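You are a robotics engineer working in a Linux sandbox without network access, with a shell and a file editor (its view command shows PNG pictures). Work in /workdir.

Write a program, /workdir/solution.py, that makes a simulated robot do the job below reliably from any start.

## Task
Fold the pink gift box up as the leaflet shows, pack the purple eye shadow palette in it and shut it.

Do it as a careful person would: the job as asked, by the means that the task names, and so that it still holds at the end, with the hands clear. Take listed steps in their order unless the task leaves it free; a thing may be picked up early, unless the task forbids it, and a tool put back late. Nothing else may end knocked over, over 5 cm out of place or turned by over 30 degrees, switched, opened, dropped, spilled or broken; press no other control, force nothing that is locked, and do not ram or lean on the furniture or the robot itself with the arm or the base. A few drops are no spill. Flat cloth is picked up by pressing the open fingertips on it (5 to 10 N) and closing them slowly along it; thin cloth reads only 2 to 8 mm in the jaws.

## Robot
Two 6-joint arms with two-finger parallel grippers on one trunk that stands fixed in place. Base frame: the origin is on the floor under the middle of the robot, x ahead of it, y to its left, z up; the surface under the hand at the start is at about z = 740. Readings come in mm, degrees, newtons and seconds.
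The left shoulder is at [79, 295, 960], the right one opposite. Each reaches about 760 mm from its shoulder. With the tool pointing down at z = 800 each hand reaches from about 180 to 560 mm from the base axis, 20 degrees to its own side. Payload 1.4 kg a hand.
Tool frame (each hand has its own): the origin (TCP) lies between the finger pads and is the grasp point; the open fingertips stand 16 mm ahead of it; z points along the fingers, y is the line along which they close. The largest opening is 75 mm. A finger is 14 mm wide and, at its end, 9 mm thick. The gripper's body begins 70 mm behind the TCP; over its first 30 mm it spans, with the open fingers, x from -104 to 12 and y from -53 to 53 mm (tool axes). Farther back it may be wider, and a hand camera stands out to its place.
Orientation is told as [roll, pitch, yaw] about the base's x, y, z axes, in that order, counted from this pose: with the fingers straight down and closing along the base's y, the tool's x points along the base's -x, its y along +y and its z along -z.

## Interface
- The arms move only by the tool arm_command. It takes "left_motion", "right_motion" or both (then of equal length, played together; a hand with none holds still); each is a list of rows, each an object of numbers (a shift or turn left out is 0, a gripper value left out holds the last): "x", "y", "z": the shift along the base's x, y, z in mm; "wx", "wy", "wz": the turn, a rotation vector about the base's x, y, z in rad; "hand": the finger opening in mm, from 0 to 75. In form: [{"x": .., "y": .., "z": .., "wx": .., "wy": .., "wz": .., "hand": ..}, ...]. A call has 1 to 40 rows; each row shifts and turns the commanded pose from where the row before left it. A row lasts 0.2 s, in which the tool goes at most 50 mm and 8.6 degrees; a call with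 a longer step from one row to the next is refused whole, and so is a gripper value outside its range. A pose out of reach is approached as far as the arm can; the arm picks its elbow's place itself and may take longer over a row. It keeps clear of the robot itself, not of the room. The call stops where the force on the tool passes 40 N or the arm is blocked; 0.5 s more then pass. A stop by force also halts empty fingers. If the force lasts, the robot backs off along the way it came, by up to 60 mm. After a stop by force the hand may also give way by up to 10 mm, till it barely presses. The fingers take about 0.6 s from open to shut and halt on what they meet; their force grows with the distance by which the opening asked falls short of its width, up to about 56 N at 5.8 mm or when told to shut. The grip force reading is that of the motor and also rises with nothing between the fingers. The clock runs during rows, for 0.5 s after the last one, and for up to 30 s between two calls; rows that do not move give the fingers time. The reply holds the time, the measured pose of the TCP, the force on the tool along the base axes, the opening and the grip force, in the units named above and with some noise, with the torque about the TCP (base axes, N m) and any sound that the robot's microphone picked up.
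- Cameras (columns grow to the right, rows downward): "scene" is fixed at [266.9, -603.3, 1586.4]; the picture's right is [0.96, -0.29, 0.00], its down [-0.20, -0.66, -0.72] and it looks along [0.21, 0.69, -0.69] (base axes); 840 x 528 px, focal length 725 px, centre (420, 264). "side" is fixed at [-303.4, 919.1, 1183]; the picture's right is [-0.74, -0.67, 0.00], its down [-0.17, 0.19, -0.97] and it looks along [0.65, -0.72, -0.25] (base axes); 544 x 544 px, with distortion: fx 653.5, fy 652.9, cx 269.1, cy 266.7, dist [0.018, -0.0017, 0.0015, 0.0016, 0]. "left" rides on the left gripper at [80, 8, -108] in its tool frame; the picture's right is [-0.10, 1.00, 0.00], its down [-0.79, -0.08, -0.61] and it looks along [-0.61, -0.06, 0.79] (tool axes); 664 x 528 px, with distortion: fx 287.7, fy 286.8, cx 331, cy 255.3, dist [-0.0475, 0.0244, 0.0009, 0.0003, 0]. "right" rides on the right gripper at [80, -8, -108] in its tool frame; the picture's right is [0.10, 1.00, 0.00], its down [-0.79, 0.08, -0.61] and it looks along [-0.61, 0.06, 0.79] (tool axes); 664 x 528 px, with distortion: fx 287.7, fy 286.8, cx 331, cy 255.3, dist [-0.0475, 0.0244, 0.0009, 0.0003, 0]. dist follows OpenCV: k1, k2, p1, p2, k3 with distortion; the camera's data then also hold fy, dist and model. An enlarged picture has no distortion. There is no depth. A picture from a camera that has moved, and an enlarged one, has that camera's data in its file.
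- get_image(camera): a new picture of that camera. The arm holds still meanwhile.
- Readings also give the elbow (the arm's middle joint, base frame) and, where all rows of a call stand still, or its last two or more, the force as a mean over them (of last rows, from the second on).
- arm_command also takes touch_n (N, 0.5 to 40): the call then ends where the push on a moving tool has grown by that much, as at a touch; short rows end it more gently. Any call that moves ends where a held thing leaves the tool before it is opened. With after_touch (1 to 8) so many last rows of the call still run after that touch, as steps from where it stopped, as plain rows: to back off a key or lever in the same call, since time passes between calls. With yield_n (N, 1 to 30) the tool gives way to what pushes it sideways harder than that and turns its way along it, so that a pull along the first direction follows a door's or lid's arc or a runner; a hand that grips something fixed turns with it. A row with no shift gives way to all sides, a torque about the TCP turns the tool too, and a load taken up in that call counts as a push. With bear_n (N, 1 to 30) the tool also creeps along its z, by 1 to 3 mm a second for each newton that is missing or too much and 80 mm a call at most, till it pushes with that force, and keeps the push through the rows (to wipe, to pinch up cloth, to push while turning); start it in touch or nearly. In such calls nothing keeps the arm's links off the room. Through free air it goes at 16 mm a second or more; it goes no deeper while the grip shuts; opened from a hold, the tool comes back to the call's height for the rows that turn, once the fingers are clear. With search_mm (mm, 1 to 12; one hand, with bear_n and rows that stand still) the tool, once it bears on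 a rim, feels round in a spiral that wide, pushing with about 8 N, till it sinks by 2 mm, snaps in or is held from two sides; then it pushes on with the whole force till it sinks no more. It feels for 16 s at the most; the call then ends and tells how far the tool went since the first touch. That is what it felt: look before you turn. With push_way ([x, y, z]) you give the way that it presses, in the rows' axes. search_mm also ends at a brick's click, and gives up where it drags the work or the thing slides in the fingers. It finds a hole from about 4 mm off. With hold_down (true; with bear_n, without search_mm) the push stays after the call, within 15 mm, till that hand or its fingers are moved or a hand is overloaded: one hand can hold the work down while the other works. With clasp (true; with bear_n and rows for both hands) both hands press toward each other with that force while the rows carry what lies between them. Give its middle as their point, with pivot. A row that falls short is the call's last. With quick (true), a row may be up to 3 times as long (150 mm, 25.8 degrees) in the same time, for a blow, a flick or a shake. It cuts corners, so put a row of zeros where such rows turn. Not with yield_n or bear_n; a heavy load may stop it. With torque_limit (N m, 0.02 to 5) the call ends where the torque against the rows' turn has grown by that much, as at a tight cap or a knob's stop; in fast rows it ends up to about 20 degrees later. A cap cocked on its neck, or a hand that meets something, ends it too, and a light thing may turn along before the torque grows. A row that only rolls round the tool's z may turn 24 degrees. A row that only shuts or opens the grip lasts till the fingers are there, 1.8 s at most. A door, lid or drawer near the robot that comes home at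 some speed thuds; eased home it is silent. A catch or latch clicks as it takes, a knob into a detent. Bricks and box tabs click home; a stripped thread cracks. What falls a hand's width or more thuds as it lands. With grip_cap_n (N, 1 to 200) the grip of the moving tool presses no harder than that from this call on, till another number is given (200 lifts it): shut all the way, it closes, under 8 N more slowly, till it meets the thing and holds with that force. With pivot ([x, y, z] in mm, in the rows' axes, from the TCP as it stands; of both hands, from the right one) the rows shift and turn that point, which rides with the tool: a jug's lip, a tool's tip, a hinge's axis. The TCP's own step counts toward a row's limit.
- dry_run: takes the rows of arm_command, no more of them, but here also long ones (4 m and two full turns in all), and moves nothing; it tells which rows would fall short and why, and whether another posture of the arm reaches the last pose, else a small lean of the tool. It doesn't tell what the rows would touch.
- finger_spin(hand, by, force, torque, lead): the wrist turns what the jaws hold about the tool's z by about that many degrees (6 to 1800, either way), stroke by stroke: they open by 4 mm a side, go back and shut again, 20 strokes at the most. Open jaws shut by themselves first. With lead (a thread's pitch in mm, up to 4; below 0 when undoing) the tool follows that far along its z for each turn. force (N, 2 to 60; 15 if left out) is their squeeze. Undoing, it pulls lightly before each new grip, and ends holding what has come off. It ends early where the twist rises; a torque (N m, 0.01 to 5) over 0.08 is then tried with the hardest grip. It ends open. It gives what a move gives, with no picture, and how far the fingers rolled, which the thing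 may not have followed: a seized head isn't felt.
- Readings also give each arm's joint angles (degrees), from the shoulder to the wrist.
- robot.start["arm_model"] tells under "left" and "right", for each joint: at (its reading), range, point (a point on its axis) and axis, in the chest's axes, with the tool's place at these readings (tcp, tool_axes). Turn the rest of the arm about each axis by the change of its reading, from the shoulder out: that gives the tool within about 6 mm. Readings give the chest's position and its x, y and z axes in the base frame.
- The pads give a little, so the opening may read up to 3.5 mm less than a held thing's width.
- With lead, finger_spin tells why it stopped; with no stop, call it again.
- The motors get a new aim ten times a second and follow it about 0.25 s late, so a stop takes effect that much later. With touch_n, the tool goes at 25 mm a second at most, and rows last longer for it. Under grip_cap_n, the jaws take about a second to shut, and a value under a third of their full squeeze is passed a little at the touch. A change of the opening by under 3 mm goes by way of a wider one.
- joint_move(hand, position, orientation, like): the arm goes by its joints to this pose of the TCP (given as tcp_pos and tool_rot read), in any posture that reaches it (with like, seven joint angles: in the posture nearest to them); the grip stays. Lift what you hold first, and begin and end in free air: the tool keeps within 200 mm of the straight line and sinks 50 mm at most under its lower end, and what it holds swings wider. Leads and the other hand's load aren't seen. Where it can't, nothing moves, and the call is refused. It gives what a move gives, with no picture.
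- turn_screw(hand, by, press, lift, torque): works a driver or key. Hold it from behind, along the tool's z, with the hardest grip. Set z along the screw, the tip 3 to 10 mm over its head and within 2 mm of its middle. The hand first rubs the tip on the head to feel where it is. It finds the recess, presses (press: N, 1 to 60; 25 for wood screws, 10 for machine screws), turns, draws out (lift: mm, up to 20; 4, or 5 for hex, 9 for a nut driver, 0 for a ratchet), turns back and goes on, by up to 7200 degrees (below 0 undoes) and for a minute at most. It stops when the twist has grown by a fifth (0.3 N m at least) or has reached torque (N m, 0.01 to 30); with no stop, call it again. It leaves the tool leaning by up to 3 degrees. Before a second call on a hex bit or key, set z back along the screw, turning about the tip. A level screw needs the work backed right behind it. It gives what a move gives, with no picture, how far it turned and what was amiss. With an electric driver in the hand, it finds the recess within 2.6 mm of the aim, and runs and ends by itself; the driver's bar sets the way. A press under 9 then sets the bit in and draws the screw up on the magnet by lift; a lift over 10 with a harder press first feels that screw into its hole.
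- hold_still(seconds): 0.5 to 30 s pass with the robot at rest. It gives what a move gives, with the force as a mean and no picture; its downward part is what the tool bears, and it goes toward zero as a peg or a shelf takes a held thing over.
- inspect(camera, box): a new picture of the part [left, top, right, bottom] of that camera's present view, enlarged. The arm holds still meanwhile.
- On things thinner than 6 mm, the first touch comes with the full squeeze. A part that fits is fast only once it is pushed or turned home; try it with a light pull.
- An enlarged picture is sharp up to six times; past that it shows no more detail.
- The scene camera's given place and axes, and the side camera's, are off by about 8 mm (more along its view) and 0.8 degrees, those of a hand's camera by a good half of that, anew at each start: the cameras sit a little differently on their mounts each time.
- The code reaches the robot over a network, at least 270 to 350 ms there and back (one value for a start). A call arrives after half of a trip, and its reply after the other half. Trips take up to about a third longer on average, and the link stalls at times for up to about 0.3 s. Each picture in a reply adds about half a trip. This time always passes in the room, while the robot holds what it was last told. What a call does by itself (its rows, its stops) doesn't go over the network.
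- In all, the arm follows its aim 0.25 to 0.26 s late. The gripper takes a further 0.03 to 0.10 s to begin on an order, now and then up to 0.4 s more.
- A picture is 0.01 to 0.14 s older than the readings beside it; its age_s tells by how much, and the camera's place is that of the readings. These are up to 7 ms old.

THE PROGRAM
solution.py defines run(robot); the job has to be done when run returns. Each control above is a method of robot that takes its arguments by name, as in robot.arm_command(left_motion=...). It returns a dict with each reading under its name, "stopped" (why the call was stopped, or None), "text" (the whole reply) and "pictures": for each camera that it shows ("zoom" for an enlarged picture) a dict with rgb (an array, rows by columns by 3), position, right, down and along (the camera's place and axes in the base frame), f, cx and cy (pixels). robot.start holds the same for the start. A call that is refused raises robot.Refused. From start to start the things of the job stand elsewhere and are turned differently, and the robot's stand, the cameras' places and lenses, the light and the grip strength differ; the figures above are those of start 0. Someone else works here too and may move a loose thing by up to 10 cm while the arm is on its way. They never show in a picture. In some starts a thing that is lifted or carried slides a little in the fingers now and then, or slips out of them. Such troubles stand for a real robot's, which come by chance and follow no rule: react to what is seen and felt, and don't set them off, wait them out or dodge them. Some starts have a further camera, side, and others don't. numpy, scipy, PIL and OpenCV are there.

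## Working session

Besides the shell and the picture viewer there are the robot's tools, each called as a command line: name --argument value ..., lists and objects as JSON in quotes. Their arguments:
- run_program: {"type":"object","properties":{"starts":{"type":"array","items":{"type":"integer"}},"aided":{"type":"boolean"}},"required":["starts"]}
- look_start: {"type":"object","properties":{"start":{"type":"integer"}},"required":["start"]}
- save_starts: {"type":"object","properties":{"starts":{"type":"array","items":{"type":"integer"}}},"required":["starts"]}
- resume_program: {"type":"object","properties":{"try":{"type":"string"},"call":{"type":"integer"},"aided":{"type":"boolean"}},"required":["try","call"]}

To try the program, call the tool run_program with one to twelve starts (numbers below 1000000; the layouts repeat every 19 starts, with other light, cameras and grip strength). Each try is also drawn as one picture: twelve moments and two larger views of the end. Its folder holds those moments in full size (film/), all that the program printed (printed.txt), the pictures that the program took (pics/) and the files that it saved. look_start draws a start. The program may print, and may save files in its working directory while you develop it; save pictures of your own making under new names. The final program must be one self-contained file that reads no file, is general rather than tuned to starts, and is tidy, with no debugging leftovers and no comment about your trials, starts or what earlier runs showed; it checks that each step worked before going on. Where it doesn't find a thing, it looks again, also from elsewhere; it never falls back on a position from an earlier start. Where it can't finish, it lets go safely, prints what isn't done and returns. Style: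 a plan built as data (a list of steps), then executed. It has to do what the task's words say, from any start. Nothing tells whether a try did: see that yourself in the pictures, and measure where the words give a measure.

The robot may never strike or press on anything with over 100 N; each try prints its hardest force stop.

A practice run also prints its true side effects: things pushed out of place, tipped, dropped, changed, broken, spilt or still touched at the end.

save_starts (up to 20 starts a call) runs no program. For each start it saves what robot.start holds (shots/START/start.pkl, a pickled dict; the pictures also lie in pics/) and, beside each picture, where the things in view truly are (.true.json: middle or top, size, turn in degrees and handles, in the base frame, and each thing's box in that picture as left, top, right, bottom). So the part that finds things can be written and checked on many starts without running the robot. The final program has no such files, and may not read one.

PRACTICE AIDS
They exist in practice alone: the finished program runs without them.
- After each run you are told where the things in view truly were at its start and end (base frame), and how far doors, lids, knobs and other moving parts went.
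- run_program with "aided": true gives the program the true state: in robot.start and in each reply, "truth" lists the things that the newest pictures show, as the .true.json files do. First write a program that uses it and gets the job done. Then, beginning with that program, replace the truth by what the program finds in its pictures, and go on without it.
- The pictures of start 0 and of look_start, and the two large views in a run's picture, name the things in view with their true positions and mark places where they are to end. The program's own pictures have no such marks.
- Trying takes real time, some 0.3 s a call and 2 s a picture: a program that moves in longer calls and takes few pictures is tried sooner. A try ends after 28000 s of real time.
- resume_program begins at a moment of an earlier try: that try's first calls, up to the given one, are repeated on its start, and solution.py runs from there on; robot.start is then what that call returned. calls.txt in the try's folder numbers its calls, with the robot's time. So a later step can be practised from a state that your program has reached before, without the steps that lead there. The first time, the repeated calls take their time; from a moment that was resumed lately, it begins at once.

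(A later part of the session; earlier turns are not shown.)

run_program --starts '[171,172,173,174,175,176,177,178,179,180,181,182]' --aided true

```text
start 171: the program ran to its end; ended at 1507 s after 529 calls; force stops 2, the hardest at 40 N; side effects: none; picture: runs/058_start171/film.png
truly, at the start (base frame, mm): pink gift box middle [512.0, 181.0, 741.0], turned 116.0 degrees; purple eye shadow palette middle [484.0, -55.0, 749.0], turned 96.0 degrees; pink gift box inside top [511.0, 180.0, 743.0], turned 116.0 degrees; pink gift box right back ear middle [399.0, 234.0, 741.0], turned to 0.0 degrees (shut 90.0, open 0.0); pink gift box right lid wing middle [336.0, 191.0, 741.0], turned to 0.0 degrees (shut 90.0, open 0.0); folded lilac t-shirt middle [469.0, -334.0, 769.0], turned -89.0 degrees; pink gift box right side middle [469.0, 269.0, 741.0], turned to -0.0 degrees (shut 90.0, open 0.0); folded lilac t-shirt middle [486.0, -329.0, 749.0], turned -91.0 degrees; pink gift box lid middle [377.0, 114.0, 741.0], turned to -0.0 degrees (shut 90.0, open 0.0); pink gift box back wall middle [442.0, 146.0, 741.0], turned to -0.0 degrees (shut 90.0, open 0.0); pink gift box lid flap middle [315.0, 84.0, 741.0], turned to 0.0 degrees (shut 90.0, open 0.0); pink gift box right front ear middle [541.0, 304.0, 741.0], turned to -0.0 degrees (shut 90.0, open 0.0); pink gift box left lid wing middle [413.0, 34.0, 741.0], turned to 0.0 degrees (shut 90.0, open 0.0); pink gift box front wall middle [582.0, 216.0, 741.0], turned to -0.0 degrees (shut 90.0, open 0.0); pink gift box left back ear middle [486.0, 59.0, 741.0], turned to 0.0 degrees (shut 90.0, open 0.0); pink gift box wall top middle [605.0, 227.0, 741.0], turned to -0.0 degrees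 (shut 90.0, open 0.0)
truly, at the end (base frame, mm): pink gift box middle [370.0, 32.0, 741.0], turned -2.0 degrees; purple eye shadow palette middle [362.0, 34.0, 752.0], turned -1.0 degrees; pink gift box inside top [370.0, 34.0, 743.0], turned -2.0 degrees; folded lilac t-shirt middle [469.0, -334.0, 769.0], turned -89.0 degrees; folded lilac t-shirt middle [486.0, -329.0, 749.0], turned -91.0 degrees; pink gift box back wall middle [371.0, 90.0, 763.0], turned to 87.1 degrees (shut 90.0, open 0.0); pink gift box left back ear middle [319.0, 87.0, 763.0], turned to 89.3 degrees (shut 90.0, open 0.0); pink gift box wall top middle [368.0, -21.0, 785.0], turned to 87.9 degrees (shut 90.0, open 0.0); pink gift box right back ear middle [424.0, 84.0, 763.0], turned to 89.3 degrees (shut 90.0, open 0.0); pink gift box front wall middle [368.0, -25.0, 763.0], turned to 89.3 degrees (shut 90.0, open 0.0); pink gift box left front ear middle [318.0, -20.0, 763.0], turned to 89.5 degrees (shut 90.0, open 0.0); pink gift box inner wall middle [368.0, -18.0, 764.0], turned to 91.1 degrees (shut 90.0, open 0.0); pink gift box lid middle [370.0, 39.0, 784.0], turned to 93.6 degrees (shut 90.0, open 0.0); pink gift box lid flap middle [368.0, -13.0, 766.0], turned to 85.8 degrees (shut 90.0, open 0.0); pink gift box right front ear middle [418.0, -23.0, 763.0], turned to 89.5 degrees (shut 90.0, open 0.0); pink gift box left lid wing middle [298.0, 39.0, 768.0], turned to 90.2 degrees (shut 90.0, open 0.0)
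truly, parts that move: pink gift box right back ear turns from 90 (shut) to 0 (open) degrees: 0 at the start, -6.3 to 152.1 on the way, 89.3 at the end; pink gift box right lid wing turns from 90 (shut) to 0 (open) degrees: 0 at the start, 0 to 158.9 on the way, 93.5 at the end; pink gift box right side turns from 90 (shut) to 0 (open) degrees: -0 at the start, -0 to 137.4 on the way, 89.3 at the end; pink gift box lid turns from 90 (shut) to 0 (open) degrees: -0 at the start, -0.3 to 93.8 on the way, 93.6 at the end; pink gift box back wall turns from 90 (shut) to 0 (open) degrees: -0 at the start, -1.4 to 90.6 on the way, 87.1 at the end; pink gift box lid flap turns from 90 (shut) to 0 (open) degrees: 0 at the start, 0 to 140 on the way, 85.8 at the end; pink gift box right front ear turns from 90 (shut) to 0 (open) degrees: -0 at the start, -6.4 to 133.3 on the way, 89.5 at the end; pink gift box left lid wing turns from 90 (shut) to 0 (open) degrees: 0 at the start, 0 to 153.3 on the way, 90.2 at the end
The box is folded, the palette is in it and the lid is shut.

start 172: the program ran to its end; ended at 1557 s after 530 calls; force stops 0; side effects: none; picture: runs/058_start172/film.png
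truly, at the start (base frame, mm): pink gift box middle [472.0, 84.0, 741.0], turned -2.0 degrees; purple eye shadow palette middle [620.0, -92.0, 749.0], turned -170.0 degrees; pink gift box inside top [472.0, 85.0, 743.0], turned -2.0 degrees; pink gift box left back ear middle [378.0, 165.0, 741.0], turned to 0.0 degrees (shut 90.0, open 0.0); pink gift box left side middle [374.0, 88.0, 741.0], turned to -0.0 degrees (shut 90.0, open 0.0); pink gift box left front ear middle [371.0, 7.0, 741.0], turned to -0.0 degrees (shut 90.0, open 0.0); pink gift box inner wall middle [467.0, -44.0, 741.0], turned to 0.0 degrees (shut 90.0, open 0.0); pink gift box left lid wing middle [391.0, 241.0, 741.0], turned to 0.0 degrees (shut 90.0, open 0.0); pink gift box wall top middle [468.0, -20.0, 741.0], turned to -0.0 degrees (shut 90.0, open 0.0); pink gift box front wall middle [469.0, 5.0, 741.0], turned to -0.0 degrees (shut 90.0, open 0.0); pink gift box back wall middle [475.0, 162.0, 741.0], turned to -0.0 degrees (shut 90.0, open 0.0); pink gift box lid middle [478.0, 235.0, 741.0], turned to -0.0 degrees (shut 90.0, open 0.0); pink gift box lid flap middle [481.0, 303.0, 741.0], turned to 0.0 degrees (shut 90.0, open 0.0); pink gift box right front ear middle [567.0, -1.0, 741.0], turned to -0.0 degrees (shut 90.0, open 0.0); folded lilac t-shirt middle [519.0, -334.0, 769.0], turned -89.0 degrees; pink gift box right back ear middle [573.0, 157.0, 741.0], turned to 0.0 degrees (shut 90.0, open 0.0)
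truly, at the end (base frame, mm): pink gift box middle [378.0, 36.0, 741.0], turned -3.0 degrees; purple eye shadow palette middle [378.0, 35.0, 752.0], turned -3.0 degrees; pink gift box inside top [378.0, 38.0, 743.0], turned -3.0 degrees; folded lilac t-shirt middle [519.0, -334.0, 769.0], turned -89.0 degrees; folded lilac t-shirt middle [536.0, -329.0, 749.0], turned -91.0 degrees; pink gift box left back ear middle [328.0, 93.0, 763.0], turned to 89.3 degrees (shut 90.0, open 0.0); pink gift box back wall middle [381.0, 94.0, 763.0], turned to 87.1 degrees (shut 90.0, open 0.0); pink gift box wall top middle [375.0, -17.0, 785.0], turned to 87.8 degrees (shut 90.0, open 0.0); pink gift box front wall middle [374.0, -20.0, 763.0], turned to 89.3 degrees (shut 90.0, open 0.0); pink gift box right back ear middle [433.0, 87.0, 763.0], turned to 89.3 degrees (shut 90.0, open 0.0); pink gift box left front ear middle [325.0, -14.0, 763.0], turned to 89.5 degrees (shut 90.0, open 0.0); pink gift box inner wall middle [375.0, -13.0, 764.0], turned to 91.2 degrees (shut 90.0, open 0.0); pink gift box lid flap middle [375.0, -9.0, 766.0], turned to 85.8 degrees (shut 90.0, open 0.0); pink gift box right front ear middle [424.0, -20.0, 763.0], turned to 89.5 degrees (shut 90.0, open 0.0); pink gift box lid middle [378.0, 43.0, 784.0], turned to 93.7 degrees (shut 90.0, open 0.0); pink gift box left lid wing middle [307.0, 45.0, 768.0], turned to 93.7 degrees (shut 90.0, open 0.0)
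truly, parts that move: pink gift box left back ear turns from 90 (shut) to 0 (open) degrees: 0 at the start, -3.6 to 154.4 on the way, 89.3 at the end; pink gift box left side turns from 90 (shut) to 0 (open) degrees: -0 at the start, -0 to 136.2 on the way, 89.3 at the end; pink gift box left front ear turns from 90 (shut) to 0 (open) degrees: -0 at the start, -3.7 to 134.2 on the way, 89.5 at the end; pink gift box inner wall turns from 90 (shut) to 0 (open) degrees: 0 at the start, 0 to 105.6 on the way, 91.2 at the end; pink gift box left lid wing turns from 90 (shut) to 0 (open) degrees: 0 at the start, 0 to 160.2 on the way, 93.7 at the end; pink gift box wall top turns from 90 (shut) to 0 (open) degrees: -0 at the start, -0.3 to 96.4 on the way, 87.8 at the end; pink gift box front wall turns from 90 (shut) to 0 (open) degrees: -0 at the start, -0.4 to 90.2 on the way, 89.3 at the end; pink gift box back wall turns from 90 (shut) to 0 (open) degrees: -0 at the start, -2.4 to 90.6 on the way, 87.1 at the end
The box is folded, the palette is in it and the lid is shut.

start 173: the program ran to its end; ended at 1523 s after 535 calls; force stops 5, the hardest at 40 N; side effects: none; picture: runs/058_start173/film.png
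truly, at the start (base frame, mm): pink gift box middle [491.0, 48.0, 741.0], turned -30.0 degrees; purple eye shadow palette middle [400.0, -135.0, 749.0], turned -95.0 degrees; pink gift box inside top [492.0, 50.0, 743.0], turned -30.0 degrees; pink gift box left side middle [406.0, 98.0, 741.0], turned to -0.0 degrees (shut 90.0, open 0.0); pink gift box left front ear middle [366.0, 29.0, 741.0], turned to -0.0 degrees (shut 90.0, open 0.0); pink gift box inner wall middle [426.0, -62.0, 741.0], turned to 0.0 degrees (shut 90.0, open 0.0); pink gift box left back ear middle [446.0, 165.0, 741.0], turned to 0.0 degrees (shut 90.0, open 0.0); pink gift box wall top middle [438.0, -41.0, 741.0], turned to -0.0 degrees (shut 90.0, open 0.0); pink gift box front wall middle [451.0, -19.0, 741.0], turned to -0.0 degrees (shut 90.0, open 0.0); pink gift box right front ear middle [534.0, -71.0, 741.0], turned to -0.0 degrees (shut 90.0, open 0.0); pink gift box left lid wing middle [493.0, 225.0, 741.0], turned to 0.0 degrees (shut 90.0, open 0.0); folded lilac t-shirt middle [469.0, -384.0, 769.0], turned -89.0 degrees; pink gift box back wall middle [530.0, 116.0, 741.0], turned to -0.0 degrees (shut 90.0, open 0.0); folded lilac t-shirt middle [486.0, -379.0, 749.0], turned -91.0 degrees; pink gift box lid middle [567.0, 179.0, 741.0], turned to -0.0 degrees (shut 90.0, open 0.0); pink gift box right side middle [575.0, -1.0, 741.0], turned to -0.0 degrees (shut 90.0, open 0.0)
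truly, at the end (base frame, mm): pink gift box middle [384.0, 47.0, 741.0], turned -4.0 degrees; purple eye shadow palette middle [381.0, 47.0, 752.0], turned 176.0 degrees; pink gift box inside top [384.0, 49.0, 743.0], turned -4.0 degrees; folded lilac t-shirt middle [469.0, -384.0, 769.0], turned -89.0 degrees; folded lilac t-shirt middle [486.0, -379.0, 749.0], turned -91.0 degrees; pink gift box left back ear middle [336.0, 104.0, 763.0], turned to 89.3 degrees (shut 90.0, open 0.0); pink gift box back wall middle [388.0, 105.0, 763.0], turned to 87.1 degrees (shut 90.0, open 0.0); pink gift box wall top middle [380.0, -6.0, 785.0], turned to 88.4 degrees (shut 90.0, open 0.0); pink gift box right back ear middle [440.0, 97.0, 763.0], turned to 89.4 degrees (shut 90.0, open 0.0); pink gift box front wall middle [380.0, -10.0, 763.0], turned to 89.3 degrees (shut 90.0, open 0.0); pink gift box left front ear middle [331.0, -3.0, 763.0], turned to 89.5 degrees (shut 90.0, open 0.0); pink gift box inner wall middle [380.0, -2.0, 763.0], turned to 90.6 degrees (shut 90.0, open 0.0); pink gift box lid middle [384.0, 54.0, 783.0], turned to 94.1 degrees (shut 90.0, open 0.0); pink gift box lid flap middle [380.0, 2.0, 765.0], turned to 85.4 degrees (shut 90.0, open 0.0); pink gift box right front ear middle [429.0, -10.0, 763.0], turned to 89.5 degrees (shut 90.0, open 0.0); pink gift box left lid wing middle [313.0, 57.0, 768.0], turned to 90.6 degrees (shut 90.0, open 0.0)
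truly, parts that move: pink gift box left side turns from 90 (shut) to 0 (open) degrees: -0 at the start, -0 to 139.3 on the way, 89.7 at the end; pink gift box left front ear turns from 90 (shut) to 0 (open) degrees: -0 at the start, -10.2 to 132.8 on the way, 89.5 at the end; pink gift box inner wall turns from 90 (shut) to 0 (open) degrees: 0 at the start, 0 to 109 on the way, 90.6 at the end; pink gift box left back ear turns from 90 (shut) to 0 (open) degrees: 0 at the start, -10.2 to 155.3 on the way, 89.3 at the end; pink gift box wall top turns from 90 (shut) to 0 (open) degrees: -0 at the start, -0.1 to 97.3 on the way, 88.4 at the end; pink gift box front wall turns from 90 (shut) to 0 (open) degrees: -0 at the start, -1.7 to 91.5 on the way, 89.3 at the end; pink gift box right front ear turns from 90 (shut) to 0 (open) degrees: -0 at the start, -2.8 to 132.8 on the way, 89.5 at the end; pink gift box left lid wing turns from 90 (shut) to 0 (open) degrees: 0 at the start, 0 to 153.9 on the way, 90.6 at the end
fold the first side up: a move was stopped
fold the first side up: a move was stopped
The box is folded, the palette is in it and the lid is shut.

start 174: the program ran to its end; ended at 1504 s after 525 calls; force stops 2, the hardest at 40 N; side effects: none; picture: runs/058_start174/film.png
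truly, at the start (base frame, mm): pink gift box middle [273.0, 123.0, 741.0], turned -31.0 degrees; purple eye shadow palette middle [321.0, -181.0, 749.0], turned 144.0 degrees; pink gift box inside top [274.0, 125.0, 743.0], turned -31.0 degrees; pink gift box lid middle [351.0, 253.0, 741.0], turned to -0.0 degrees (shut 90.0, open 0.0); pink gift box back wall middle [313.0, 190.0, 741.0], turned to -0.0 degrees (shut 90.0, open 0.0); pink gift box left lid wing middle [277.0, 300.0, 741.0], turned to 0.0 degrees (shut 90.0, open 0.0); pink gift box left back ear middle [229.0, 240.0, 741.0], turned to 0.0 degrees (shut 90.0, open 0.0); pink gift box lid flap middle [386.0, 311.0, 741.0], turned to 0.0 degrees (shut 90.0, open 0.0); pink gift box right lid wing middle [427.0, 209.0, 741.0], turned to 0.0 degrees (shut 90.0, open 0.0); pink gift box right back ear middle [397.0, 139.0, 741.0], turned to 0.0 degrees (shut 90.0, open 0.0); pink gift box left side middle [189.0, 174.0, 741.0], turned to -0.0 degrees (shut 90.0, open 0.0); pink gift box right front ear middle [315.0, 4.0, 741.0], turned to -0.0 degrees (shut 90.0, open 0.0); pink gift box inner wall middle [207.0, 14.0, 741.0], turned to 0.0 degrees (shut 90.0, open 0.0); pink gift box wall top middle [219.0, 35.0, 741.0], turned to -0.0 degrees (shut 90.0, open 0.0); pink gift box right side middle [357.0, 72.0, 741.0], turned to -0.0 degrees (shut 90.0, open 0.0); pink gift box front wall middle [232.0, 56.0, 741.0], turned to -0.0 degrees (shut 90.0, open 0.0)
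truly, at the end (base frame, mm): pink gift box middle [376.0, 39.0, 741.0], turned -5.0 degrees; purple eye shadow palette middle [371.0, 40.0, 752.0], turned -5.0 degrees; pink gift box inside top [376.0, 41.0, 743.0], turned -5.0 degrees; folded lilac t-shirt middle [369.0, -434.0, 769.0], turned -89.0 degrees; lilac t-shirt middle [448.0, 548.0, 788.0]; folded lilac t-shirt middle [386.0, -429.0, 749.0], turned -91.0 degrees; white washing basket middle [425.0, 540.0, 785.0], turned 180.0 degrees; pink gift box left back ear middle [328.0, 97.0, 763.0], turned to 89.3 degrees (shut 90.0, open 0.0); pink gift box back wall middle [381.0, 96.0, 763.0], turned to 87.2 degrees (shut 90.0, open 0.0); pink gift box wall top middle [371.0, -14.0, 785.0], turned to 88.7 degrees (shut 90.0, open 0.0); pink gift box right back ear middle [433.0, 88.0, 763.0], turned to 89.3 degrees (shut 90.0, open 0.0); pink gift box lid middle [377.0, 46.0, 783.0], turned to 94.5 degrees (shut 90.0, open 0.0); pink gift box front wall middle [371.0, -18.0, 763.0], turned to 89.3 degrees (shut 90.0, open 0.0); pink gift box left front ear middle [322.0, -10.0, 763.0], turned to 89.5 degrees (shut 90.0, open 0.0); pink gift box inner wall middle [372.0, -11.0, 763.0], turned to 90.3 degrees (shut 90.0, open 0.0); pink gift box left lid wing middle [305.0, 50.0, 767.0], turned to 89.6 degrees (shut 90.0, open 0.0)
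truly, parts that move: pink gift box lid turns from 90 (shut) to 0 (open) degrees: -0 at the start, -0.3 to 94.7 on the way, 94.5 at the end; pink gift box back wall turns from 90 (shut) to 0 (open) degrees: -0 at the start, -0.7 to 90.6 on the way, 87.2 at the end; pink gift box left lid wing turns from 90 (shut) to 0 (open) degrees: 0 at the start, 0 to 151.7 on the way, 89.6 at the end; pink gift box left back ear turns from 90 (shut) to 0 (open) degrees: 0 at the start, -9.8 to 154.6 on the way, 89.3 at the end; pink gift box lid flap turns from 90 (shut) to 0 (open) degrees: 0 at the start, 0 to 139.6 on the way, 85 at the end; pink gift box right lid wing turns from 90 (shut) to 0 (open) degrees: 0 at the start, 0 to 161.2 on the way, 95.2 at the end; pink gift box right back ear turns from 90 (shut) to 0 (open) degrees: 0 at the start, -0.2 to 152.2 on the way, 89.3 at the end; pink gift box left side turns from 90 (shut) to 0 (open) degrees: -0 at the start, -0 to 139.1 on the way, 89.6 at the end
The box is folded, the palette is in it and the lid is shut.

start 175: the program ran to its end; ended at 1412 s after 497 calls; force stops 2, the hardest at 40 N; side effects: none; picture: runs/058_start175/film.png
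truly, at the start (base frame, mm): pink gift box middle [513.0, 2.0, 741.0], turned 29.0 degrees; purple eye shadow palette middle [430.0, -174.0, 749.0], turned 120.0 degrees; pink gift box inside top [512.0, 4.0, 743.0], turned 29.0 degrees; pink gift box left front ear middle [466.0, -115.0, 741.0], turned to -0.0 degrees (shut 90.0, open 0.0); pink gift box left side middle [427.0, -45.0, 741.0], turned to -0.0 degrees (shut 90.0, open 0.0); pink gift box left lid wing middle [362.0, 95.0, 741.0], turned to 0.0 degrees (shut 90.0, open 0.0); pink gift box left back ear middle [389.0, 23.0, 741.0], turned to 0.0 degrees (shut 90.0, open 0.0); pink gift box front wall middle [550.0, -66.0, 741.0], turned to -0.0 degrees (shut 90.0, open 0.0); pink gift box wall top middle [562.0, -88.0, 741.0], turned to -0.0 degrees (shut 90.0, open 0.0); pink gift box lid middle [439.0, 135.0, 741.0], turned to -0.0 degrees (shut 90.0, open 0.0); pink gift box inner wall middle [574.0, -110.0, 741.0], turned to 0.0 degrees (shut 90.0, open 0.0); pink gift box lid flap middle [406.0, 195.0, 741.0], turned to 0.0 degrees (shut 90.0, open 0.0); pink gift box back wall middle [475.0, 71.0, 741.0], turned to -0.0 degrees (shut 90.0, open 0.0); pink gift box right lid wing middle [515.0, 179.0, 741.0], turned to 0.0 degrees (shut 90.0, open 0.0); pink gift box right front ear middle [637.0, -21.0, 741.0], turned to -0.0 degrees (shut 90.0, open 0.0); folded lilac t-shirt middle [469.0, -484.0, 769.0], turned -89.0 degrees
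truly, at the end (base frame, mm): pink gift box middle [386.0, 40.0, 741.0], turned -5.0 degrees; purple eye shadow palette middle [386.0, 41.0, 752.0], turned -4.0 degrees; pink gift box inside top [386.0, 42.0, 743.0], turned -5.0 degrees; lilac t-shirt middle [548.0, 498.0, 788.0]; white washing basket middle [525.0, 490.0, 785.0], turned 180.0 degrees; pink gift box left back ear middle [338.0, 98.0, 763.0], turned to 89.3 degrees (shut 90.0, open 0.0); pink gift box back wall middle [390.0, 98.0, 763.0], turned to 87.1 degrees (shut 90.0, open 0.0); pink gift box wall top middle [382.0, -13.0, 785.0], turned to 89.5 degrees (shut 90.0, open 0.0); pink gift box right back ear middle [442.0, 89.0, 763.0], turned to 89.3 degrees (shut 90.0, open 0.0); pink gift box lid middle [386.0, 47.0, 783.0], turned to 94.0 degrees (shut 90.0, open 0.0); folded lilac t-shirt middle [469.0, -484.0, 769.0], turned -89.0 degrees; pink gift box front wall middle [381.0, -16.0, 763.0], turned to 89.3 degrees (shut 90.0, open 0.0); pink gift box left front ear middle [332.0, -9.0, 763.0], turned to 89.5 degrees (shut 90.0, open 0.0); pink gift box left lid wing middle [315.0, 51.0, 768.0], turned to 90.3 degrees (shut 90.0, open 0.0); pink gift box inner wall middle [382.0, -9.0, 763.0], turned to 89.6 degrees (shut 90.0, open 0.0); pink gift box lid flap middle [382.0, -5.0, 765.0], turned to 85.5 degrees (shut 90.0, open 0.0)
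truly, parts that move: pink gift box left front ear turns from 90 (shut) to 0 (open) degrees: -0 at the start, -10.1 to 133.5 on the way, 89.5 at the end; pink gift box left side turns from 90 (shut) to 0 (open) degrees: -0 at the start, -0 to 139.2 on the way, 89.6 at the end; pink gift box left lid wing turns from 90 (shut) to 0 (open) degrees: 0 at the start, 0 to 153.4 on the way, 90.3 at the end; pink gift box left back ear turns from 90 (shut) to 0 (open) degrees: 0 at the start, -10.1 to 155 on the way, 89.3 at the end; pink gift box front wall turns from 90 (shut) to 0 (open) degrees: -0 at the start, -2.1 to 90.9 on the way, 89.3 at the end; pink gift box wall top turns from 90 (shut) to 0 (open) degrees: -0 at the start, -0.1 to 97.6 on the way, 89.5 at the end; pink gift box lid turns from 90 (shut) to 0 (open) degrees: -0 at the start, -0.2 to 94.2 on the way, 94 at the end; pink gift box inner wall turns from 90 (shut) to 0 (open) degrees: 0 at the start, 0 to 107.9 on the way, 89.6 at the end
The box is folded, the palette is in it and the lid is shut.

start 176: the program ran to its end; ended at 1508 s after 541 calls; force stops 1, the hardest at 40 N; side effects: none; picture: runs/058_start176/film.png
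truly, at the start (base frame, mm): pink gift box middle [384.0, 36.0, 741.0], turned 40.0 degrees; purple eye shadow palette middle [224.0, -192.0, 749.0], turned 172.0 degrees; pink gift box inside top [383.0, 37.0, 743.0], turned 40.0 degrees; pink gift box left front ear middle [360.0, -89.0, 741.0], turned to -0.0 degrees (shut 90.0, open 0.0); pink gift box left side middle [309.0, -27.0, 741.0], turned to -0.0 degrees (shut 90.0, open 0.0); pink gift box inner wall middle [466.0, -62.0, 741.0], turned to 0.0 degrees (shut 90.0, open 0.0); pink gift box wall top middle [450.0, -44.0, 741.0], turned to -0.0 degrees (shut 90.0, open 0.0); pink gift box front wall middle [434.0, -24.0, 741.0], turned to -0.0 degrees (shut 90.0, open 0.0); pink gift box left lid wing middle [219.0, 98.0, 741.0], turned to 0.0 degrees (shut 90.0, open 0.0); pink gift box lid middle [288.0, 152.0, 741.0], turned to -0.0 degrees (shut 90.0, open 0.0); pink gift box left back ear middle [259.0, 33.0, 741.0], turned to 0.0 degrees (shut 90.0, open 0.0); pink gift box back wall middle [334.0, 96.0, 741.0], turned to -0.0 degrees (shut 90.0, open 0.0); pink gift box lid flap middle [244.0, 205.0, 741.0], turned to 0.0 degrees (shut 90.0, open 0.0); folded lilac t-shirt middle [369.0, -434.0, 769.0], turned -89.0 degrees; pink gift box right lid wing middle [353.0, 210.0, 741.0], turned to 0.0 degrees (shut 90.0, open 0.0); folded lilac t-shirt middle [386.0, -429.0, 749.0], turned -91.0 degrees
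truly, at the end (base frame, mm): pink gift box middle [366.0, 40.0, 741.0], turned -1.0 degrees; purple eye shadow palette middle [362.0, 42.0, 752.0], turned 179.0 degrees; pink gift box inside top [366.0, 42.0, 743.0], turned -1.0 degrees; folded lilac t-shirt middle [369.0, -434.0, 769.0], turned -89.0 degrees; lilac t-shirt middle [448.0, 548.0, 788.0]; folded lilac t-shirt middle [386.0, -429.0, 749.0], turned -91.0 degrees; white washing basket middle [425.0, 540.0, 785.0], turned 180.0 degrees; pink gift box back wall middle [367.0, 98.0, 763.0], turned to 87.1 degrees (shut 90.0, open 0.0); pink gift box left back ear middle [315.0, 94.0, 763.0], turned to 89.3 degrees (shut 90.0, open 0.0); pink gift box right back ear middle [419.0, 92.0, 763.0], turned to 89.3 degrees (shut 90.0, open 0.0); pink gift box wall top middle [365.0, -14.0, 785.0], turned to 88.6 degrees (shut 90.0, open 0.0); pink gift box lid middle [366.0, 47.0, 784.0], turned to 93.5 degrees (shut 90.0, open 0.0); pink gift box front wall middle [365.0, -17.0, 763.0], turned to 89.3 degrees (shut 90.0, open 0.0); pink gift box left front ear middle [315.0, -12.0, 763.0], turned to 89.5 degrees (shut 90.0, open 0.0); pink gift box inner wall middle [365.0, -10.0, 763.0], turned to 90.4 degrees (shut 90.0, open 0.0); pink gift box lid flap middle [365.0, -5.0, 766.0], turned to 86.0 degrees (shut 90.0, open 0.0)
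truly, parts that move: pink gift box left front ear turns from 90 (shut) to 0 (open) degrees: -0 at the start, -7.9 to 134.4 on the way, 89.5 at the end; pink gift box left side turns from 90 (shut) to 0 (open) degrees: -0 at the start, -0 to 138.2 on the way, 89.2 at the end; pink gift box inner wall turns from 90 (shut) to 0 (open) degrees: 0 at the start, 0 to 110.4 on the way, 90.4 at the end; pink gift box wall top turns from 90 (shut) to 0 (open) degrees: -0 at the start, -0.1 to 96.8 on the way, 88.6 at the end; pink gift box front wall turns from 90 (shut) to 0 (open) degrees: -0 at the start, -2.1 to 90.9 on the way, 89.3 at the end; pink gift box left lid wing turns from 90 (shut) to 0 (open) degrees: 0 at the start, 0 to 157.6 on the way, 92.6 at the end; pink gift box lid turns from 90 (shut) to 0 (open) degrees: -0 at the start, -0.4 to 93.6 on the way, 93.5 at the end; pink gift box left back ear turns from 90 (shut) to 0 (open) degrees: 0 at the start, -7.9 to 154.3 on the way, 89.3 at the end
put the palette aside: the fingers do not hold the palette
The box is folded, the palette is in it and the lid is shut.

start 177: the program ran to its end; ended at 284 s after 140 calls; force stops 0; side effects: none; picture: runs/058_start177/film.png
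truly, at the start (base frame, mm): pink gift box middle [334.0, 159.0, 741.0], turned -1.0 degrees; purple eye shadow palette middle [238.0, -63.0, 749.0], turned -179.0 degrees; pink gift box inside top [334.0, 161.0, 743.0], turned -1.0 degrees; pink gift box lid middle [335.0, 311.0, 741.0], turned to -0.0 degrees (shut 90.0, open 0.0); pink gift box lid flap middle [336.0, 379.0, 741.0], turned to 0.0 degrees (shut 90.0, open 0.0); pink gift box back wall middle [334.0, 238.0, 741.0], turned to -0.0 degrees (shut 90.0, open 0.0); pink gift box left lid wing middle [248.0, 314.0, 741.0], turned to 0.0 degrees (shut 90.0, open 0.0); pink gift box inner wall middle [332.0, 32.0, 741.0], turned to 0.0 degrees (shut 90.0, open 0.0); pink gift box right lid wing middle [423.0, 312.0, 741.0], turned to 0.0 degrees (shut 90.0, open 0.0); pink gift box wall top middle [332.0, 56.0, 741.0], turned to -0.0 degrees (shut 90.0, open 0.0); pink gift box left back ear middle [237.0, 238.0, 741.0], turned to 0.0 degrees (shut 90.0, open 0.0); pink gift box left front ear middle [235.0, 80.0, 741.0], turned to -0.0 degrees (shut 90.0, open 0.0); pink gift box right back ear middle [432.0, 236.0, 741.0], turned to 0.0 degrees (shut 90.0, open 0.0); pink gift box front wall middle [333.0, 81.0, 741.0], turned to -0.0 degrees (shut 90.0, open 0.0); pink gift box left side middle [235.0, 160.0, 741.0], turned to -0.0 degrees (shut 90.0, open 0.0); pink gift box right side middle [432.0, 158.0, 741.0], turned to -0.0 degrees (shut 90.0, open 0.0)
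truly, at the end (base frame, mm): pink gift box middle [348.0, 115.0, 741.0], turned -4.0 degrees; purple eye shadow palette middle [238.0, -63.0, 749.0], turned -179.0 degrees; pink gift box inside top [348.0, 117.0, 743.0], turned -4.0 degrees; pink gift box lid flap middle [363.0, 335.0, 742.0], turned to -0.0 degrees (shut 90.0, open 0.0); pink gift box lid middle [359.0, 266.0, 742.0], turned to -0.0 degrees (shut 90.0, open 0.0); pink gift box left lid wing middle [271.0, 275.0, 742.0], turned to 0.0 degrees (shut 90.0, open 0.0); folded lilac t-shirt middle [369.0, -384.0, 769.0], turned -89.0 degrees; pink gift box right lid wing middle [446.0, 263.0, 742.0], turned to 0.1 degrees (shut 90.0, open 0.0); pink gift box back wall middle [353.0, 193.0, 742.0], turned to 0.1 degrees (shut 90.0, open 0.0); folded lilac t-shirt middle [386.0, -379.0, 749.0], turned -91.0 degrees; pink gift box left back ear middle [256.0, 200.0, 742.0], turned to 0.2 degrees (shut 90.0, open 0.0); pink gift box right back ear middle [451.0, 186.0, 742.0], turned to 0.2 degrees (shut 90.0, open 0.0); pink gift box left side middle [250.0, 122.0, 742.0], turned to 0.2 degrees (shut 90.0, open 0.0); lilac t-shirt middle [447.0, 598.0, 788.0]; pink gift box right side middle [446.0, 108.0, 742.0], turned to 0.2 degrees (shut 90.0, open 0.0); white washing basket middle [425.0, 590.0, 785.0], turned -180.0 degrees
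truly, parts that move: pink gift box lid turns from 90 (shut) to 0 (open) degrees: -0 at the start, -0 to -0 on the way, -0 at the end; pink gift box lid flap turns from 90 (shut) to 0 (open) degrees: 0 at the start, 0 to 0 on the way, -0 at the end; pink gift box back wall turns from 90 (shut) to 0 (open) degrees: -0 at the start, -0 to 0.1 on the way, 0.1 at the end; pink gift box left lid wing turns from 90 (shut) to 0 (open) degrees: 0 at the start, 0 to 0 on the way, 0 at the end; pink gift box inner wall turns from 90 (shut) to 0 (open) degrees: 0 at the start, 0 to 0 on the way, 0 at the end; pink gift box right lid wing turns from 90 (shut) to 0 (open) degrees: 0 at the start, 0 to 0.1 on the way, 0.1 at the end; pink gift box wall top turns from 90 (shut) to 0 (open) degrees: -0 at the start, -0 to -0 on the way, 0 at the end; pink gift box left back ear turns from 90 (shut) to 0 (open) degrees: 0 at the start, 0 to 0.2 on the way, 0.2 at the end
put the palette aside: the palette is not where it was
put the palette aside: the palette is not where it was
put the palette aside: the palette is not where it was
put the palette aside: the palette is not where it was
put the palette aside: the palette is not where it was
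put the palette aside: the palette is not where it was
Stopped, because it did not work in 6 tries. Not done: put the palette aside; fold the first side up; fold the left side up; fold the right side up; turn the left front ear in; turn the right front ear in; turn the left back ear in; turn the right back ear in; lift the inner wall; raise the front wall; crease the top of the front wall; roll the front wall over the ears and click it home; crease the left wing; crease the right wing; crease the flap; raise the back wall; stand the back wall up; pack the palette; shut the lid.

start 178: the program ran to its end; ended at 1547 s after 553 calls; force stops 3, the hardest at 40 N; side effects: none; picture: runs/058_start178/film.png
truly, at the start (base frame, mm): pink gift box middle [373.0, 186.0, 741.0], turned -96.0 degrees; purple eye shadow palette middle [352.0, -36.0, 749.0], turned 166.0 degrees; pink gift box inside top [374.0, 186.0, 743.0], turned -96.0 degrees; pink gift box right front ear middle [283.0, 97.0, 741.0], turned to -0.0 degrees (shut 90.0, open 0.0); pink gift box left front ear middle [303.0, 292.0, 741.0], turned to -0.0 degrees (shut 90.0, open 0.0); pink gift box front wall middle [295.0, 194.0, 741.0], turned to -0.0 degrees (shut 90.0, open 0.0); pink gift box right side middle [363.0, 88.0, 741.0], turned to -0.0 degrees (shut 90.0, open 0.0); pink gift box wall top middle [270.0, 197.0, 741.0], turned to -0.0 degrees (shut 90.0, open 0.0); pink gift box left side middle [383.0, 284.0, 741.0], turned to -0.0 degrees (shut 90.0, open 0.0); pink gift box inner wall middle [246.0, 199.0, 741.0], turned to 0.0 degrees (shut 90.0, open 0.0); pink gift box right back ear middle [440.0, 81.0, 741.0], turned to 0.0 degrees (shut 90.0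, open 0.0); pink gift box left back ear middle [460.0, 275.0, 741.0], turned to 0.0 degrees (shut 90.0, open 0.0); pink gift box back wall middle [451.0, 178.0, 741.0], turned to -0.0 degrees (shut 90.0, open 0.0); pink gift box left lid wing middle [535.0, 257.0, 741.0], turned to 0.0 degrees (shut 90.0, open 0.0); pink gift box lid middle [523.0, 170.0, 741.0], turned to -0.0 degrees (shut 90.0, open 0.0); pink gift box right lid wing middle [517.0, 83.0, 741.0], turned to 0.0 degrees (shut 90.0, open 0.0)
truly, at the end (base frame, mm): pink gift box middle [387.0, 29.0, 741.0], turned -4.0 degrees; purple eye shadow palette middle [383.0, 30.0, 752.0], turned 176.0 degrees; pink gift box inside top [388.0, 30.0, 743.0], turned -4.0 degrees; folded lilac t-shirt middle [369.0, -284.0, 769.0], turned -89.0 degrees; folded lilac t-shirt middle [386.0, -279.0, 749.0], turned -91.0 degrees; pink gift box left back ear middle [339.0, 85.0, 763.0], turned to 89.3 degrees (shut 90.0, open 0.0); pink gift box back wall middle [391.0, 86.0, 763.0], turned to 87.1 degrees (shut 90.0, open 0.0); pink gift box wall top middle [384.0, -25.0, 785.0], turned to 88.4 degrees (shut 90.0, open 0.0); pink gift box right back ear middle [443.0, 79.0, 763.0], turned to 89.3 degrees (shut 90.0, open 0.0); pink gift box left front ear middle [335.0, -22.0, 763.0], turned to 89.5 degrees (shut 90.0, open 0.0); pink gift box front wall middle [384.0, -28.0, 763.0], turned to 89.3 degrees (shut 90.0, open 0.0); pink gift box lid middle [388.0, 36.0, 784.0], turned to 93.9 degrees (shut 90.0, open 0.0); pink gift box inner wall middle [384.0, -21.0, 763.0], turned to 90.6 degrees (shut 90.0, open 0.0); pink gift box lid flap middle [385.0, -17.0, 765.0], turned to 85.6 degrees (shut 90.0,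 open 0.0); pink gift box left lid wing middle [316.0, 38.0, 768.0], turned to 90.9 degrees (shut 90.0, open 0.0); pink gift box right front ear middle [434.0, -28.0, 763.0], turned to 89.5 degrees (shut 90.0, open 0.0)
truly, parts that move: pink gift box right front ear turns from 90 (shut) to 0 (open) degrees: -0 at the start, -4.9 to 132.5 on the way, 89.5 at the end; pink gift box left front ear turns from 90 (shut) to 0 (open) degrees: -0 at the start, -7.6 to 133.8 on the way, 89.5 at the end; pink gift box front wall turns from 90 (shut) to 0 (open) degrees: -0 at the start, -0.6 to 90.8 on the way, 89.3 at the end; pink gift box right side turns from 90 (shut) to 0 (open) degrees: -0 at the start, -0 to 136.7 on the way, 89.3 at the end; pink gift box wall top turns from 90 (shut) to 0 (open) degrees: -0 at the start, -0.2 to 96.9 on the way, 88.4 at the end; pink gift box left side turns from 90 (shut) to 0 (open) degrees: -0 at the start, -0 to 138 on the way, 89.3 at the end; pink gift box inner wall turns from 90 (shut) to 0 (open) degrees: 0 at the start, 0 to 110.5 on the way, 90.6 at the end; pink gift box right back ear turns from 90 (shut) to 0 (open) degrees: 0 at the start, -4.9 to 152.4 on the way, 89.3 at the end
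The box is folded, the palette is in it and the lid is shut.

start 179: the program ran to its end; ended at 1520 s after 535 calls; force stops 1, the hardest at 40 N; side effects: none; picture: runs/058_start179/film.png
truly, at the start (base frame, mm): pink gift box middle [503.0, 232.0, 741.0], turned -117.0 degrees; purple eye shadow palette middle [589.0, -35.0, 749.0], turned 179.0 degrees; pink gift box inside top [504.0, 231.0, 743.0], turned -117.0 degrees; pink gift box inner wall middle [389.0, 289.0, 741.0], turned to 0.0 degrees (shut 90.0, open 0.0); pink gift box wall top middle [411.0, 278.0, 741.0], turned to -0.0 degrees (shut 90.0, open 0.0); pink gift box right front ear middle [387.0, 181.0, 741.0], turned to -0.0 degrees (shut 90.0, open 0.0); pink gift box front wall middle [433.0, 267.0, 741.0], turned to -0.0 degrees (shut 90.0, open 0.0); folded lilac t-shirt middle [519.0, -334.0, 769.0], turned -89.0 degrees; folded lilac t-shirt middle [536.0, -329.0, 749.0], turned -91.0 degrees; pink gift box left front ear middle [475.0, 356.0, 741.0], turned to -0.0 degrees (shut 90.0, open 0.0); pink gift box right side middle [459.0, 144.0, 741.0], turned to -0.0 degrees (shut 90.0, open 0.0); pink gift box left side middle [547.0, 320.0, 741.0], turned to -0.0 degrees (shut 90.0, open 0.0); pink gift box right back ear middle [528.0, 110.0, 741.0], turned to 0.0 degrees (shut 90.0, open 0.0); pink gift box back wall middle [573.0, 197.0, 741.0], turned to -0.0 degrees (shut 90.0, open 0.0); pink gift box left back ear middle [616.0, 284.0, 741.0], turned to 0.0 degrees (shut 90.0, open 0.0)
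truly, at the end (base frame, mm): pink gift box middle [386.0, 35.0, 741.0], turned -6.0 degrees; purple eye shadow palette middle [383.0, 35.0, 752.0], turned -7.0 degrees; pink gift box inside top [386.0, 36.0, 743.0], turned -6.0 degrees; folded lilac t-shirt middle [519.0, -334.0, 769.0], turned -89.0 degrees; pink gift box left back ear middle [339.0, 93.0, 763.0], turned to 89.3 degrees (shut 90.0, open 0.0); pink gift box back wall middle [391.0, 92.0, 763.0], turned to 87.2 degrees (shut 90.0, open 0.0); folded lilac t-shirt middle [536.0, -329.0, 749.0], turned -91.0 degrees; pink gift box wall top middle [380.0, -18.0, 785.0], turned to 89.9 degrees (shut 90.0, open 0.0); pink gift box right back ear middle [443.0, 83.0, 763.0], turned to 89.3 degrees (shut 90.0, open 0.0); pink gift box lid middle [386.0, 42.0, 783.0], turned to 94.6 degrees (shut 90.0, open 0.0); pink gift box front wall middle [380.0, -22.0, 763.0], turned to 89.3 degrees (shut 90.0, open 0.0); pink gift box left front ear middle [331.0, -13.0, 763.0], turned to 89.5 degrees (shut 90.0, open 0.0); pink gift box left lid wing middle [315.0, 47.0, 767.0], turned to 91.4 degrees (shut 90.0, open 0.0); pink gift box inner wall middle [381.0, -15.0, 763.0], turned to 89.2 degrees (shut 90.0, open 0.0); pink gift box lid flap middle [381.0, -10.0, 764.0], turned to 84.9 degrees (shut 90.0, open 0.0); pink gift box right front ear middle [429.0, -23.0, 763.0], turned to 89.5 degrees (shut 90.0, open 0.0)
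truly, parts that move: pink gift box inner wall turns from 90 (shut) to 0 (open) degrees: 0 at the start, 0 to 107.2 on the way, 89.2 at the end; pink gift box wall top turns from 90 (shut) to 0 (open) degrees: -0 at the start, -0.3 to 98.3 on the way, 89.9 at the end; pink gift box right front ear turns from 90 (shut) to 0 (open) degrees: -0 at the start, -6.3 to 134.6 on the way, 89.5 at the end; pink gift box front wall turns from 90 (shut) to 0 (open) degrees: -0 at the start, -1.1 to 91.2 on the way, 89.3 at the end; pink gift box left front ear turns from 90 (shut) to 0 (open) degrees: -0 at the start, -8.1 to 134.3 on the way, 89.5 at the end; pink gift box right side turns from 90 (shut) to 0 (open) degrees: -0 at the start, -0 to 137.4 on the way, 89.5 at the end; pink gift box left side turns from 90 (shut) to 0 (open) degrees: -0 at the start, -0 to 139.5 on the way, 89.7 at the end; pink gift box right back ear turns from 90 (shut) to 0 (open) degrees: 0 at the start, -6.3 to 152.7 on the way, 89.3 at the end
The box is folded, the palette is in it and the lid is shut.

start 180: the program ran to its end; ended at 1568 s after 540 calls; force stops 4, the hardest at 40 N; side effects: none; picture: runs/058_start180/film.png
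truly, at the start (base frame, mm): pink gift box middle [454.0, 136.0, 741.0], turned -83.0 degrees; purple eye shadow palette middle [440.0, -57.0, 749.0], turned 33.0 degrees; pink gift box inside top [455.0, 136.0, 743.0], turned -83.0 degrees; pink gift box left front ear middle [362.0, 224.0, 741.0], turned to -0.0 degrees (shut 90.0, open 0.0); pink gift box left side middle [442.0, 233.0, 741.0], turned to -0.0 degrees (shut 90.0, open 0.0); pink gift box wall top middle [351.0, 124.0, 741.0], turned to -0.0 degrees (shut 90.0, open 0.0); pink gift box front wall middle [376.0, 127.0, 741.0], turned to -0.0 degrees (shut 90.0, open 0.0); pink gift box inner wall middle [327.0, 121.0, 741.0], turned to 0.0 degrees (shut 90.0, open 0.0); pink gift box left back ear middle [519.0, 242.0, 741.0], turned to 0.0 degrees (shut 90.0, open 0.0); pink gift box back wall middle [531.0, 145.0, 741.0], turned to -0.0 degrees (shut 90.0, open 0.0); pink gift box right front ear middle [385.0, 29.0, 741.0], turned to -0.0 degrees (shut 90.0, open 0.0); folded lilac t-shirt middle [469.0, -334.0, 769.0], turned -89.0 degrees; pink gift box right side middle [465.0, 38.0, 741.0], turned to -0.0 degrees (shut 90.0, open 0.0); folded lilac t-shirt middle [486.0, -329.0, 749.0], turned -91.0 degrees; pink gift box left lid wing middle [596.0, 241.0, 741.0], turned to 0.0 degrees (shut 90.0, open 0.0); pink gift box lid middle [604.0, 153.0, 741.0], turned to -0.0 degrees (shut 90.0, open 0.0)
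truly, at the end (base frame, mm): pink gift box middle [367.0, 41.0, 741.0], turned -4.0 degrees; purple eye shadow palette middle [363.0, 42.0, 752.0], turned -5.0 degrees; pink gift box inside top [367.0, 43.0, 743.0], turned -4.0 degrees; folded lilac t-shirt middle [469.0, -334.0, 769.0], turned -89.0 degrees; folded lilac t-shirt middle [486.0, -329.0, 749.0], turned -91.0 degrees; pink gift box left back ear middle [318.0, 97.0, 763.0], turned to 89.4 degrees (shut 90.0, open 0.0); pink gift box back wall middle [370.0, 98.0, 763.0], turned to 87.2 degrees (shut 90.0, open 0.0); pink gift box wall top middle [363.0, -13.0, 785.0], turned to 89.6 degrees (shut 90.0, open 0.0); pink gift box right back ear middle [422.0, 91.0, 763.0], turned to 89.3 degrees (shut 90.0, open 0.0); pink gift box front wall middle [363.0, -16.0, 763.0], turned to 89.3 degrees (shut 90.0, open 0.0); pink gift box lid middle [367.0, 48.0, 783.0], turned to 94.4 degrees (shut 90.0, open 0.0); pink gift box left front ear middle [314.0, -9.0, 763.0], turned to 89.5 degrees (shut 90.0, open 0.0); pink gift box inner wall middle [364.0, -9.0, 763.0], turned to 89.5 degrees (shut 90.0, open 0.0); pink gift box lid flap middle [364.0, -4.0, 765.0], turned to 85.1 degrees (shut 90.0, open 0.0); pink gift box left lid wing middle [296.0, 50.0, 767.0], turned to 92.5 degrees (shut 90.0, open 0.0); pink gift box right front ear middle [413.0, -16.0, 763.0], turned to 89.5 degrees (shut 90.0, open 0.0)
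truly, parts that move: pink gift box left front ear turns from 90 (shut) to 0 (open) degrees: -0 at the start, -6.7 to 134.1 on the way, 89.5 at the end; pink gift box left side turns from 90 (shut) to 0 (open) degrees: -0 at the start, -0 to 137.6 on the way, 89.4 at the end; pink gift box wall top turns from 90 (shut) to 0 (open) degrees: -0 at the start, -0.3 to 97.2 on the way, 89.6 at the end; pink gift box front wall turns from 90 (shut) to 0 (open) degrees: -0 at the start, -0.4 to 91 on the way, 89.3 at the end; pink gift box inner wall turns from 90 (shut) to 0 (open) degrees: 0 at the start, 0 to 106.3 on the way, 89.5 at the end; pink gift box left back ear turns from 90 (shut) to 0 (open) degrees: 0 at the start, -6.7 to 154.9 on the way, 89.4 at the end; pink gift box back wall turns from 90 (shut) to 0 (open) degrees: -0 at the start, -0.6 to 90.6 on the way, 87.2 at the end; pink gift box right front ear turns from 90 (shut) to 0 (open) degrees: -0 at the start, -6 to 132.3 on the way, 89.5 at the end
The box is folded, the palette is in it and the lid is shut.

start 181: the program ran to its end; ended at 1552 s after 561 calls; force stops 0; side effects: none; picture: runs/058_start181/film.png
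truly, at the start (base frame, mm): pink gift box middle [517.0, 168.0, 741.0], turned 160.0 degrees; purple eye shadow palette middle [613.0, -155.0, 749.0], turned -30.0 degrees; pink gift box inside top [517.0, 166.0, 743.0], turned 160.0 degrees; folded lilac t-shirt middle [519.0, -434.0, 769.0], turned -89.0 degrees; folded lilac t-shirt middle [536.0, -429.0, 749.0], turned -91.0 degrees; pink gift box right front ear middle [452.0, 276.0, 741.0], turned to -0.0 degrees (shut 90.0, open 0.0); white washing basket middle [575.0, 540.0, 785.0], turned 180.0 degrees; lilac t-shirt middle [598.0, 548.0, 788.0]; pink gift box right side middle [425.0, 201.0, 741.0], turned to -0.0 degrees (shut 90.0, open 0.0)
truly, at the end (base frame, mm): pink gift box middle [376.0, 34.0, 741.0], turned -4.0 degrees; purple eye shadow palette middle [374.0, 33.0, 752.0], turned 176.0 degrees; pink gift box inside top [376.0, 36.0, 743.0], turned -4.0 degrees; pink gift box left back ear middle [328.0, 91.0, 763.0], turned to 89.3 degrees (shut 90.0, open 0.0); pink gift box back wall middle [380.0, 92.0, 763.0], turned to 87.1 degrees (shut 90.0, open 0.0); pink gift box wall top middle [373.0, -19.0, 785.0], turned to 89.3 degrees (shut 90.0, open 0.0); pink gift box front wall middle [372.0, -23.0, 763.0], turned to 89.3 degrees (shut 90.0, open 0.0); pink gift box right back ear middle [432.0, 84.0, 763.0], turned to 89.3 degrees (shut 90.0, open 0.0); pink gift box left front ear middle [323.0, -16.0, 763.0], turned to 89.5 degrees (shut 90.0, open 0.0); pink gift box inner wall middle [373.0, -16.0, 763.0], turned to 89.8 degrees (shut 90.0, open 0.0); folded lilac t-shirt middle [519.0, -434.0, 769.0], turned -89.0 degrees; pink gift box lid flap middle [373.0, -11.0, 766.0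], turned to 85.9 degrees (shut 90.0, open 0.0); pink gift box right front ear middle [422.0, -23.0, 763.0], turned to 89.5 degrees (shut 90.0, open 0.0); pink gift box lid middle [377.0, 41.0, 784.0], turned to 93.6 degrees (shut 90.0, open 0.0); pink gift box left lid wing middle [305.0, 43.0, 768.0], turned to 91.3 degrees (shut 90.0, open 0.0); folded lilac t-shirt middle [536.0, -429.0, 749.0], turned -91.0 degrees
truly, parts that move: pink gift box right front ear turns from 90 (shut) to 0 (open) degrees: -0 at the start, -7.9 to 131.9 on the way, 89.5 at the end; pink gift box right side turns from 90 (shut) to 0 (open) degrees: -0 at the start, -0 to 138.2 on the way, 89.2 at the end; pink gift box lid flap turns from 90 (shut) to 0 (open) degrees: 0 at the start, 0 to 139.9 on the way, 85.9 at the end; pink gift box lid turns from 90 (shut) to 0 (open) degrees: -0 at the start, -0.2 to 93.7 on the way, 93.6 at the end; pink gift box right lid wing turns from 90 (shut) to 0 (open) degrees: 0 at the start, 0 to 158.1 on the way, 93 at the end; pink gift box left lid wing turns from 90 (shut) to 0 (open) degrees: 0 at the start, 0 to 155.3 on the way, 91.3 at the end; pink gift box right back ear turns from 90 (shut) to 0 (open) degrees: 0 at the start, -7.9 to 152.8 on the way, 89.3 at the end; pink gift box wall top turns from 90 (shut) to 0 (open) degrees: -0 at the start, -0.2 to 96.9 on the way, 89.3 at the end
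pack the palette: the fingers do not hold the palette
The box is folded, the palette is in it and the lid is shut.

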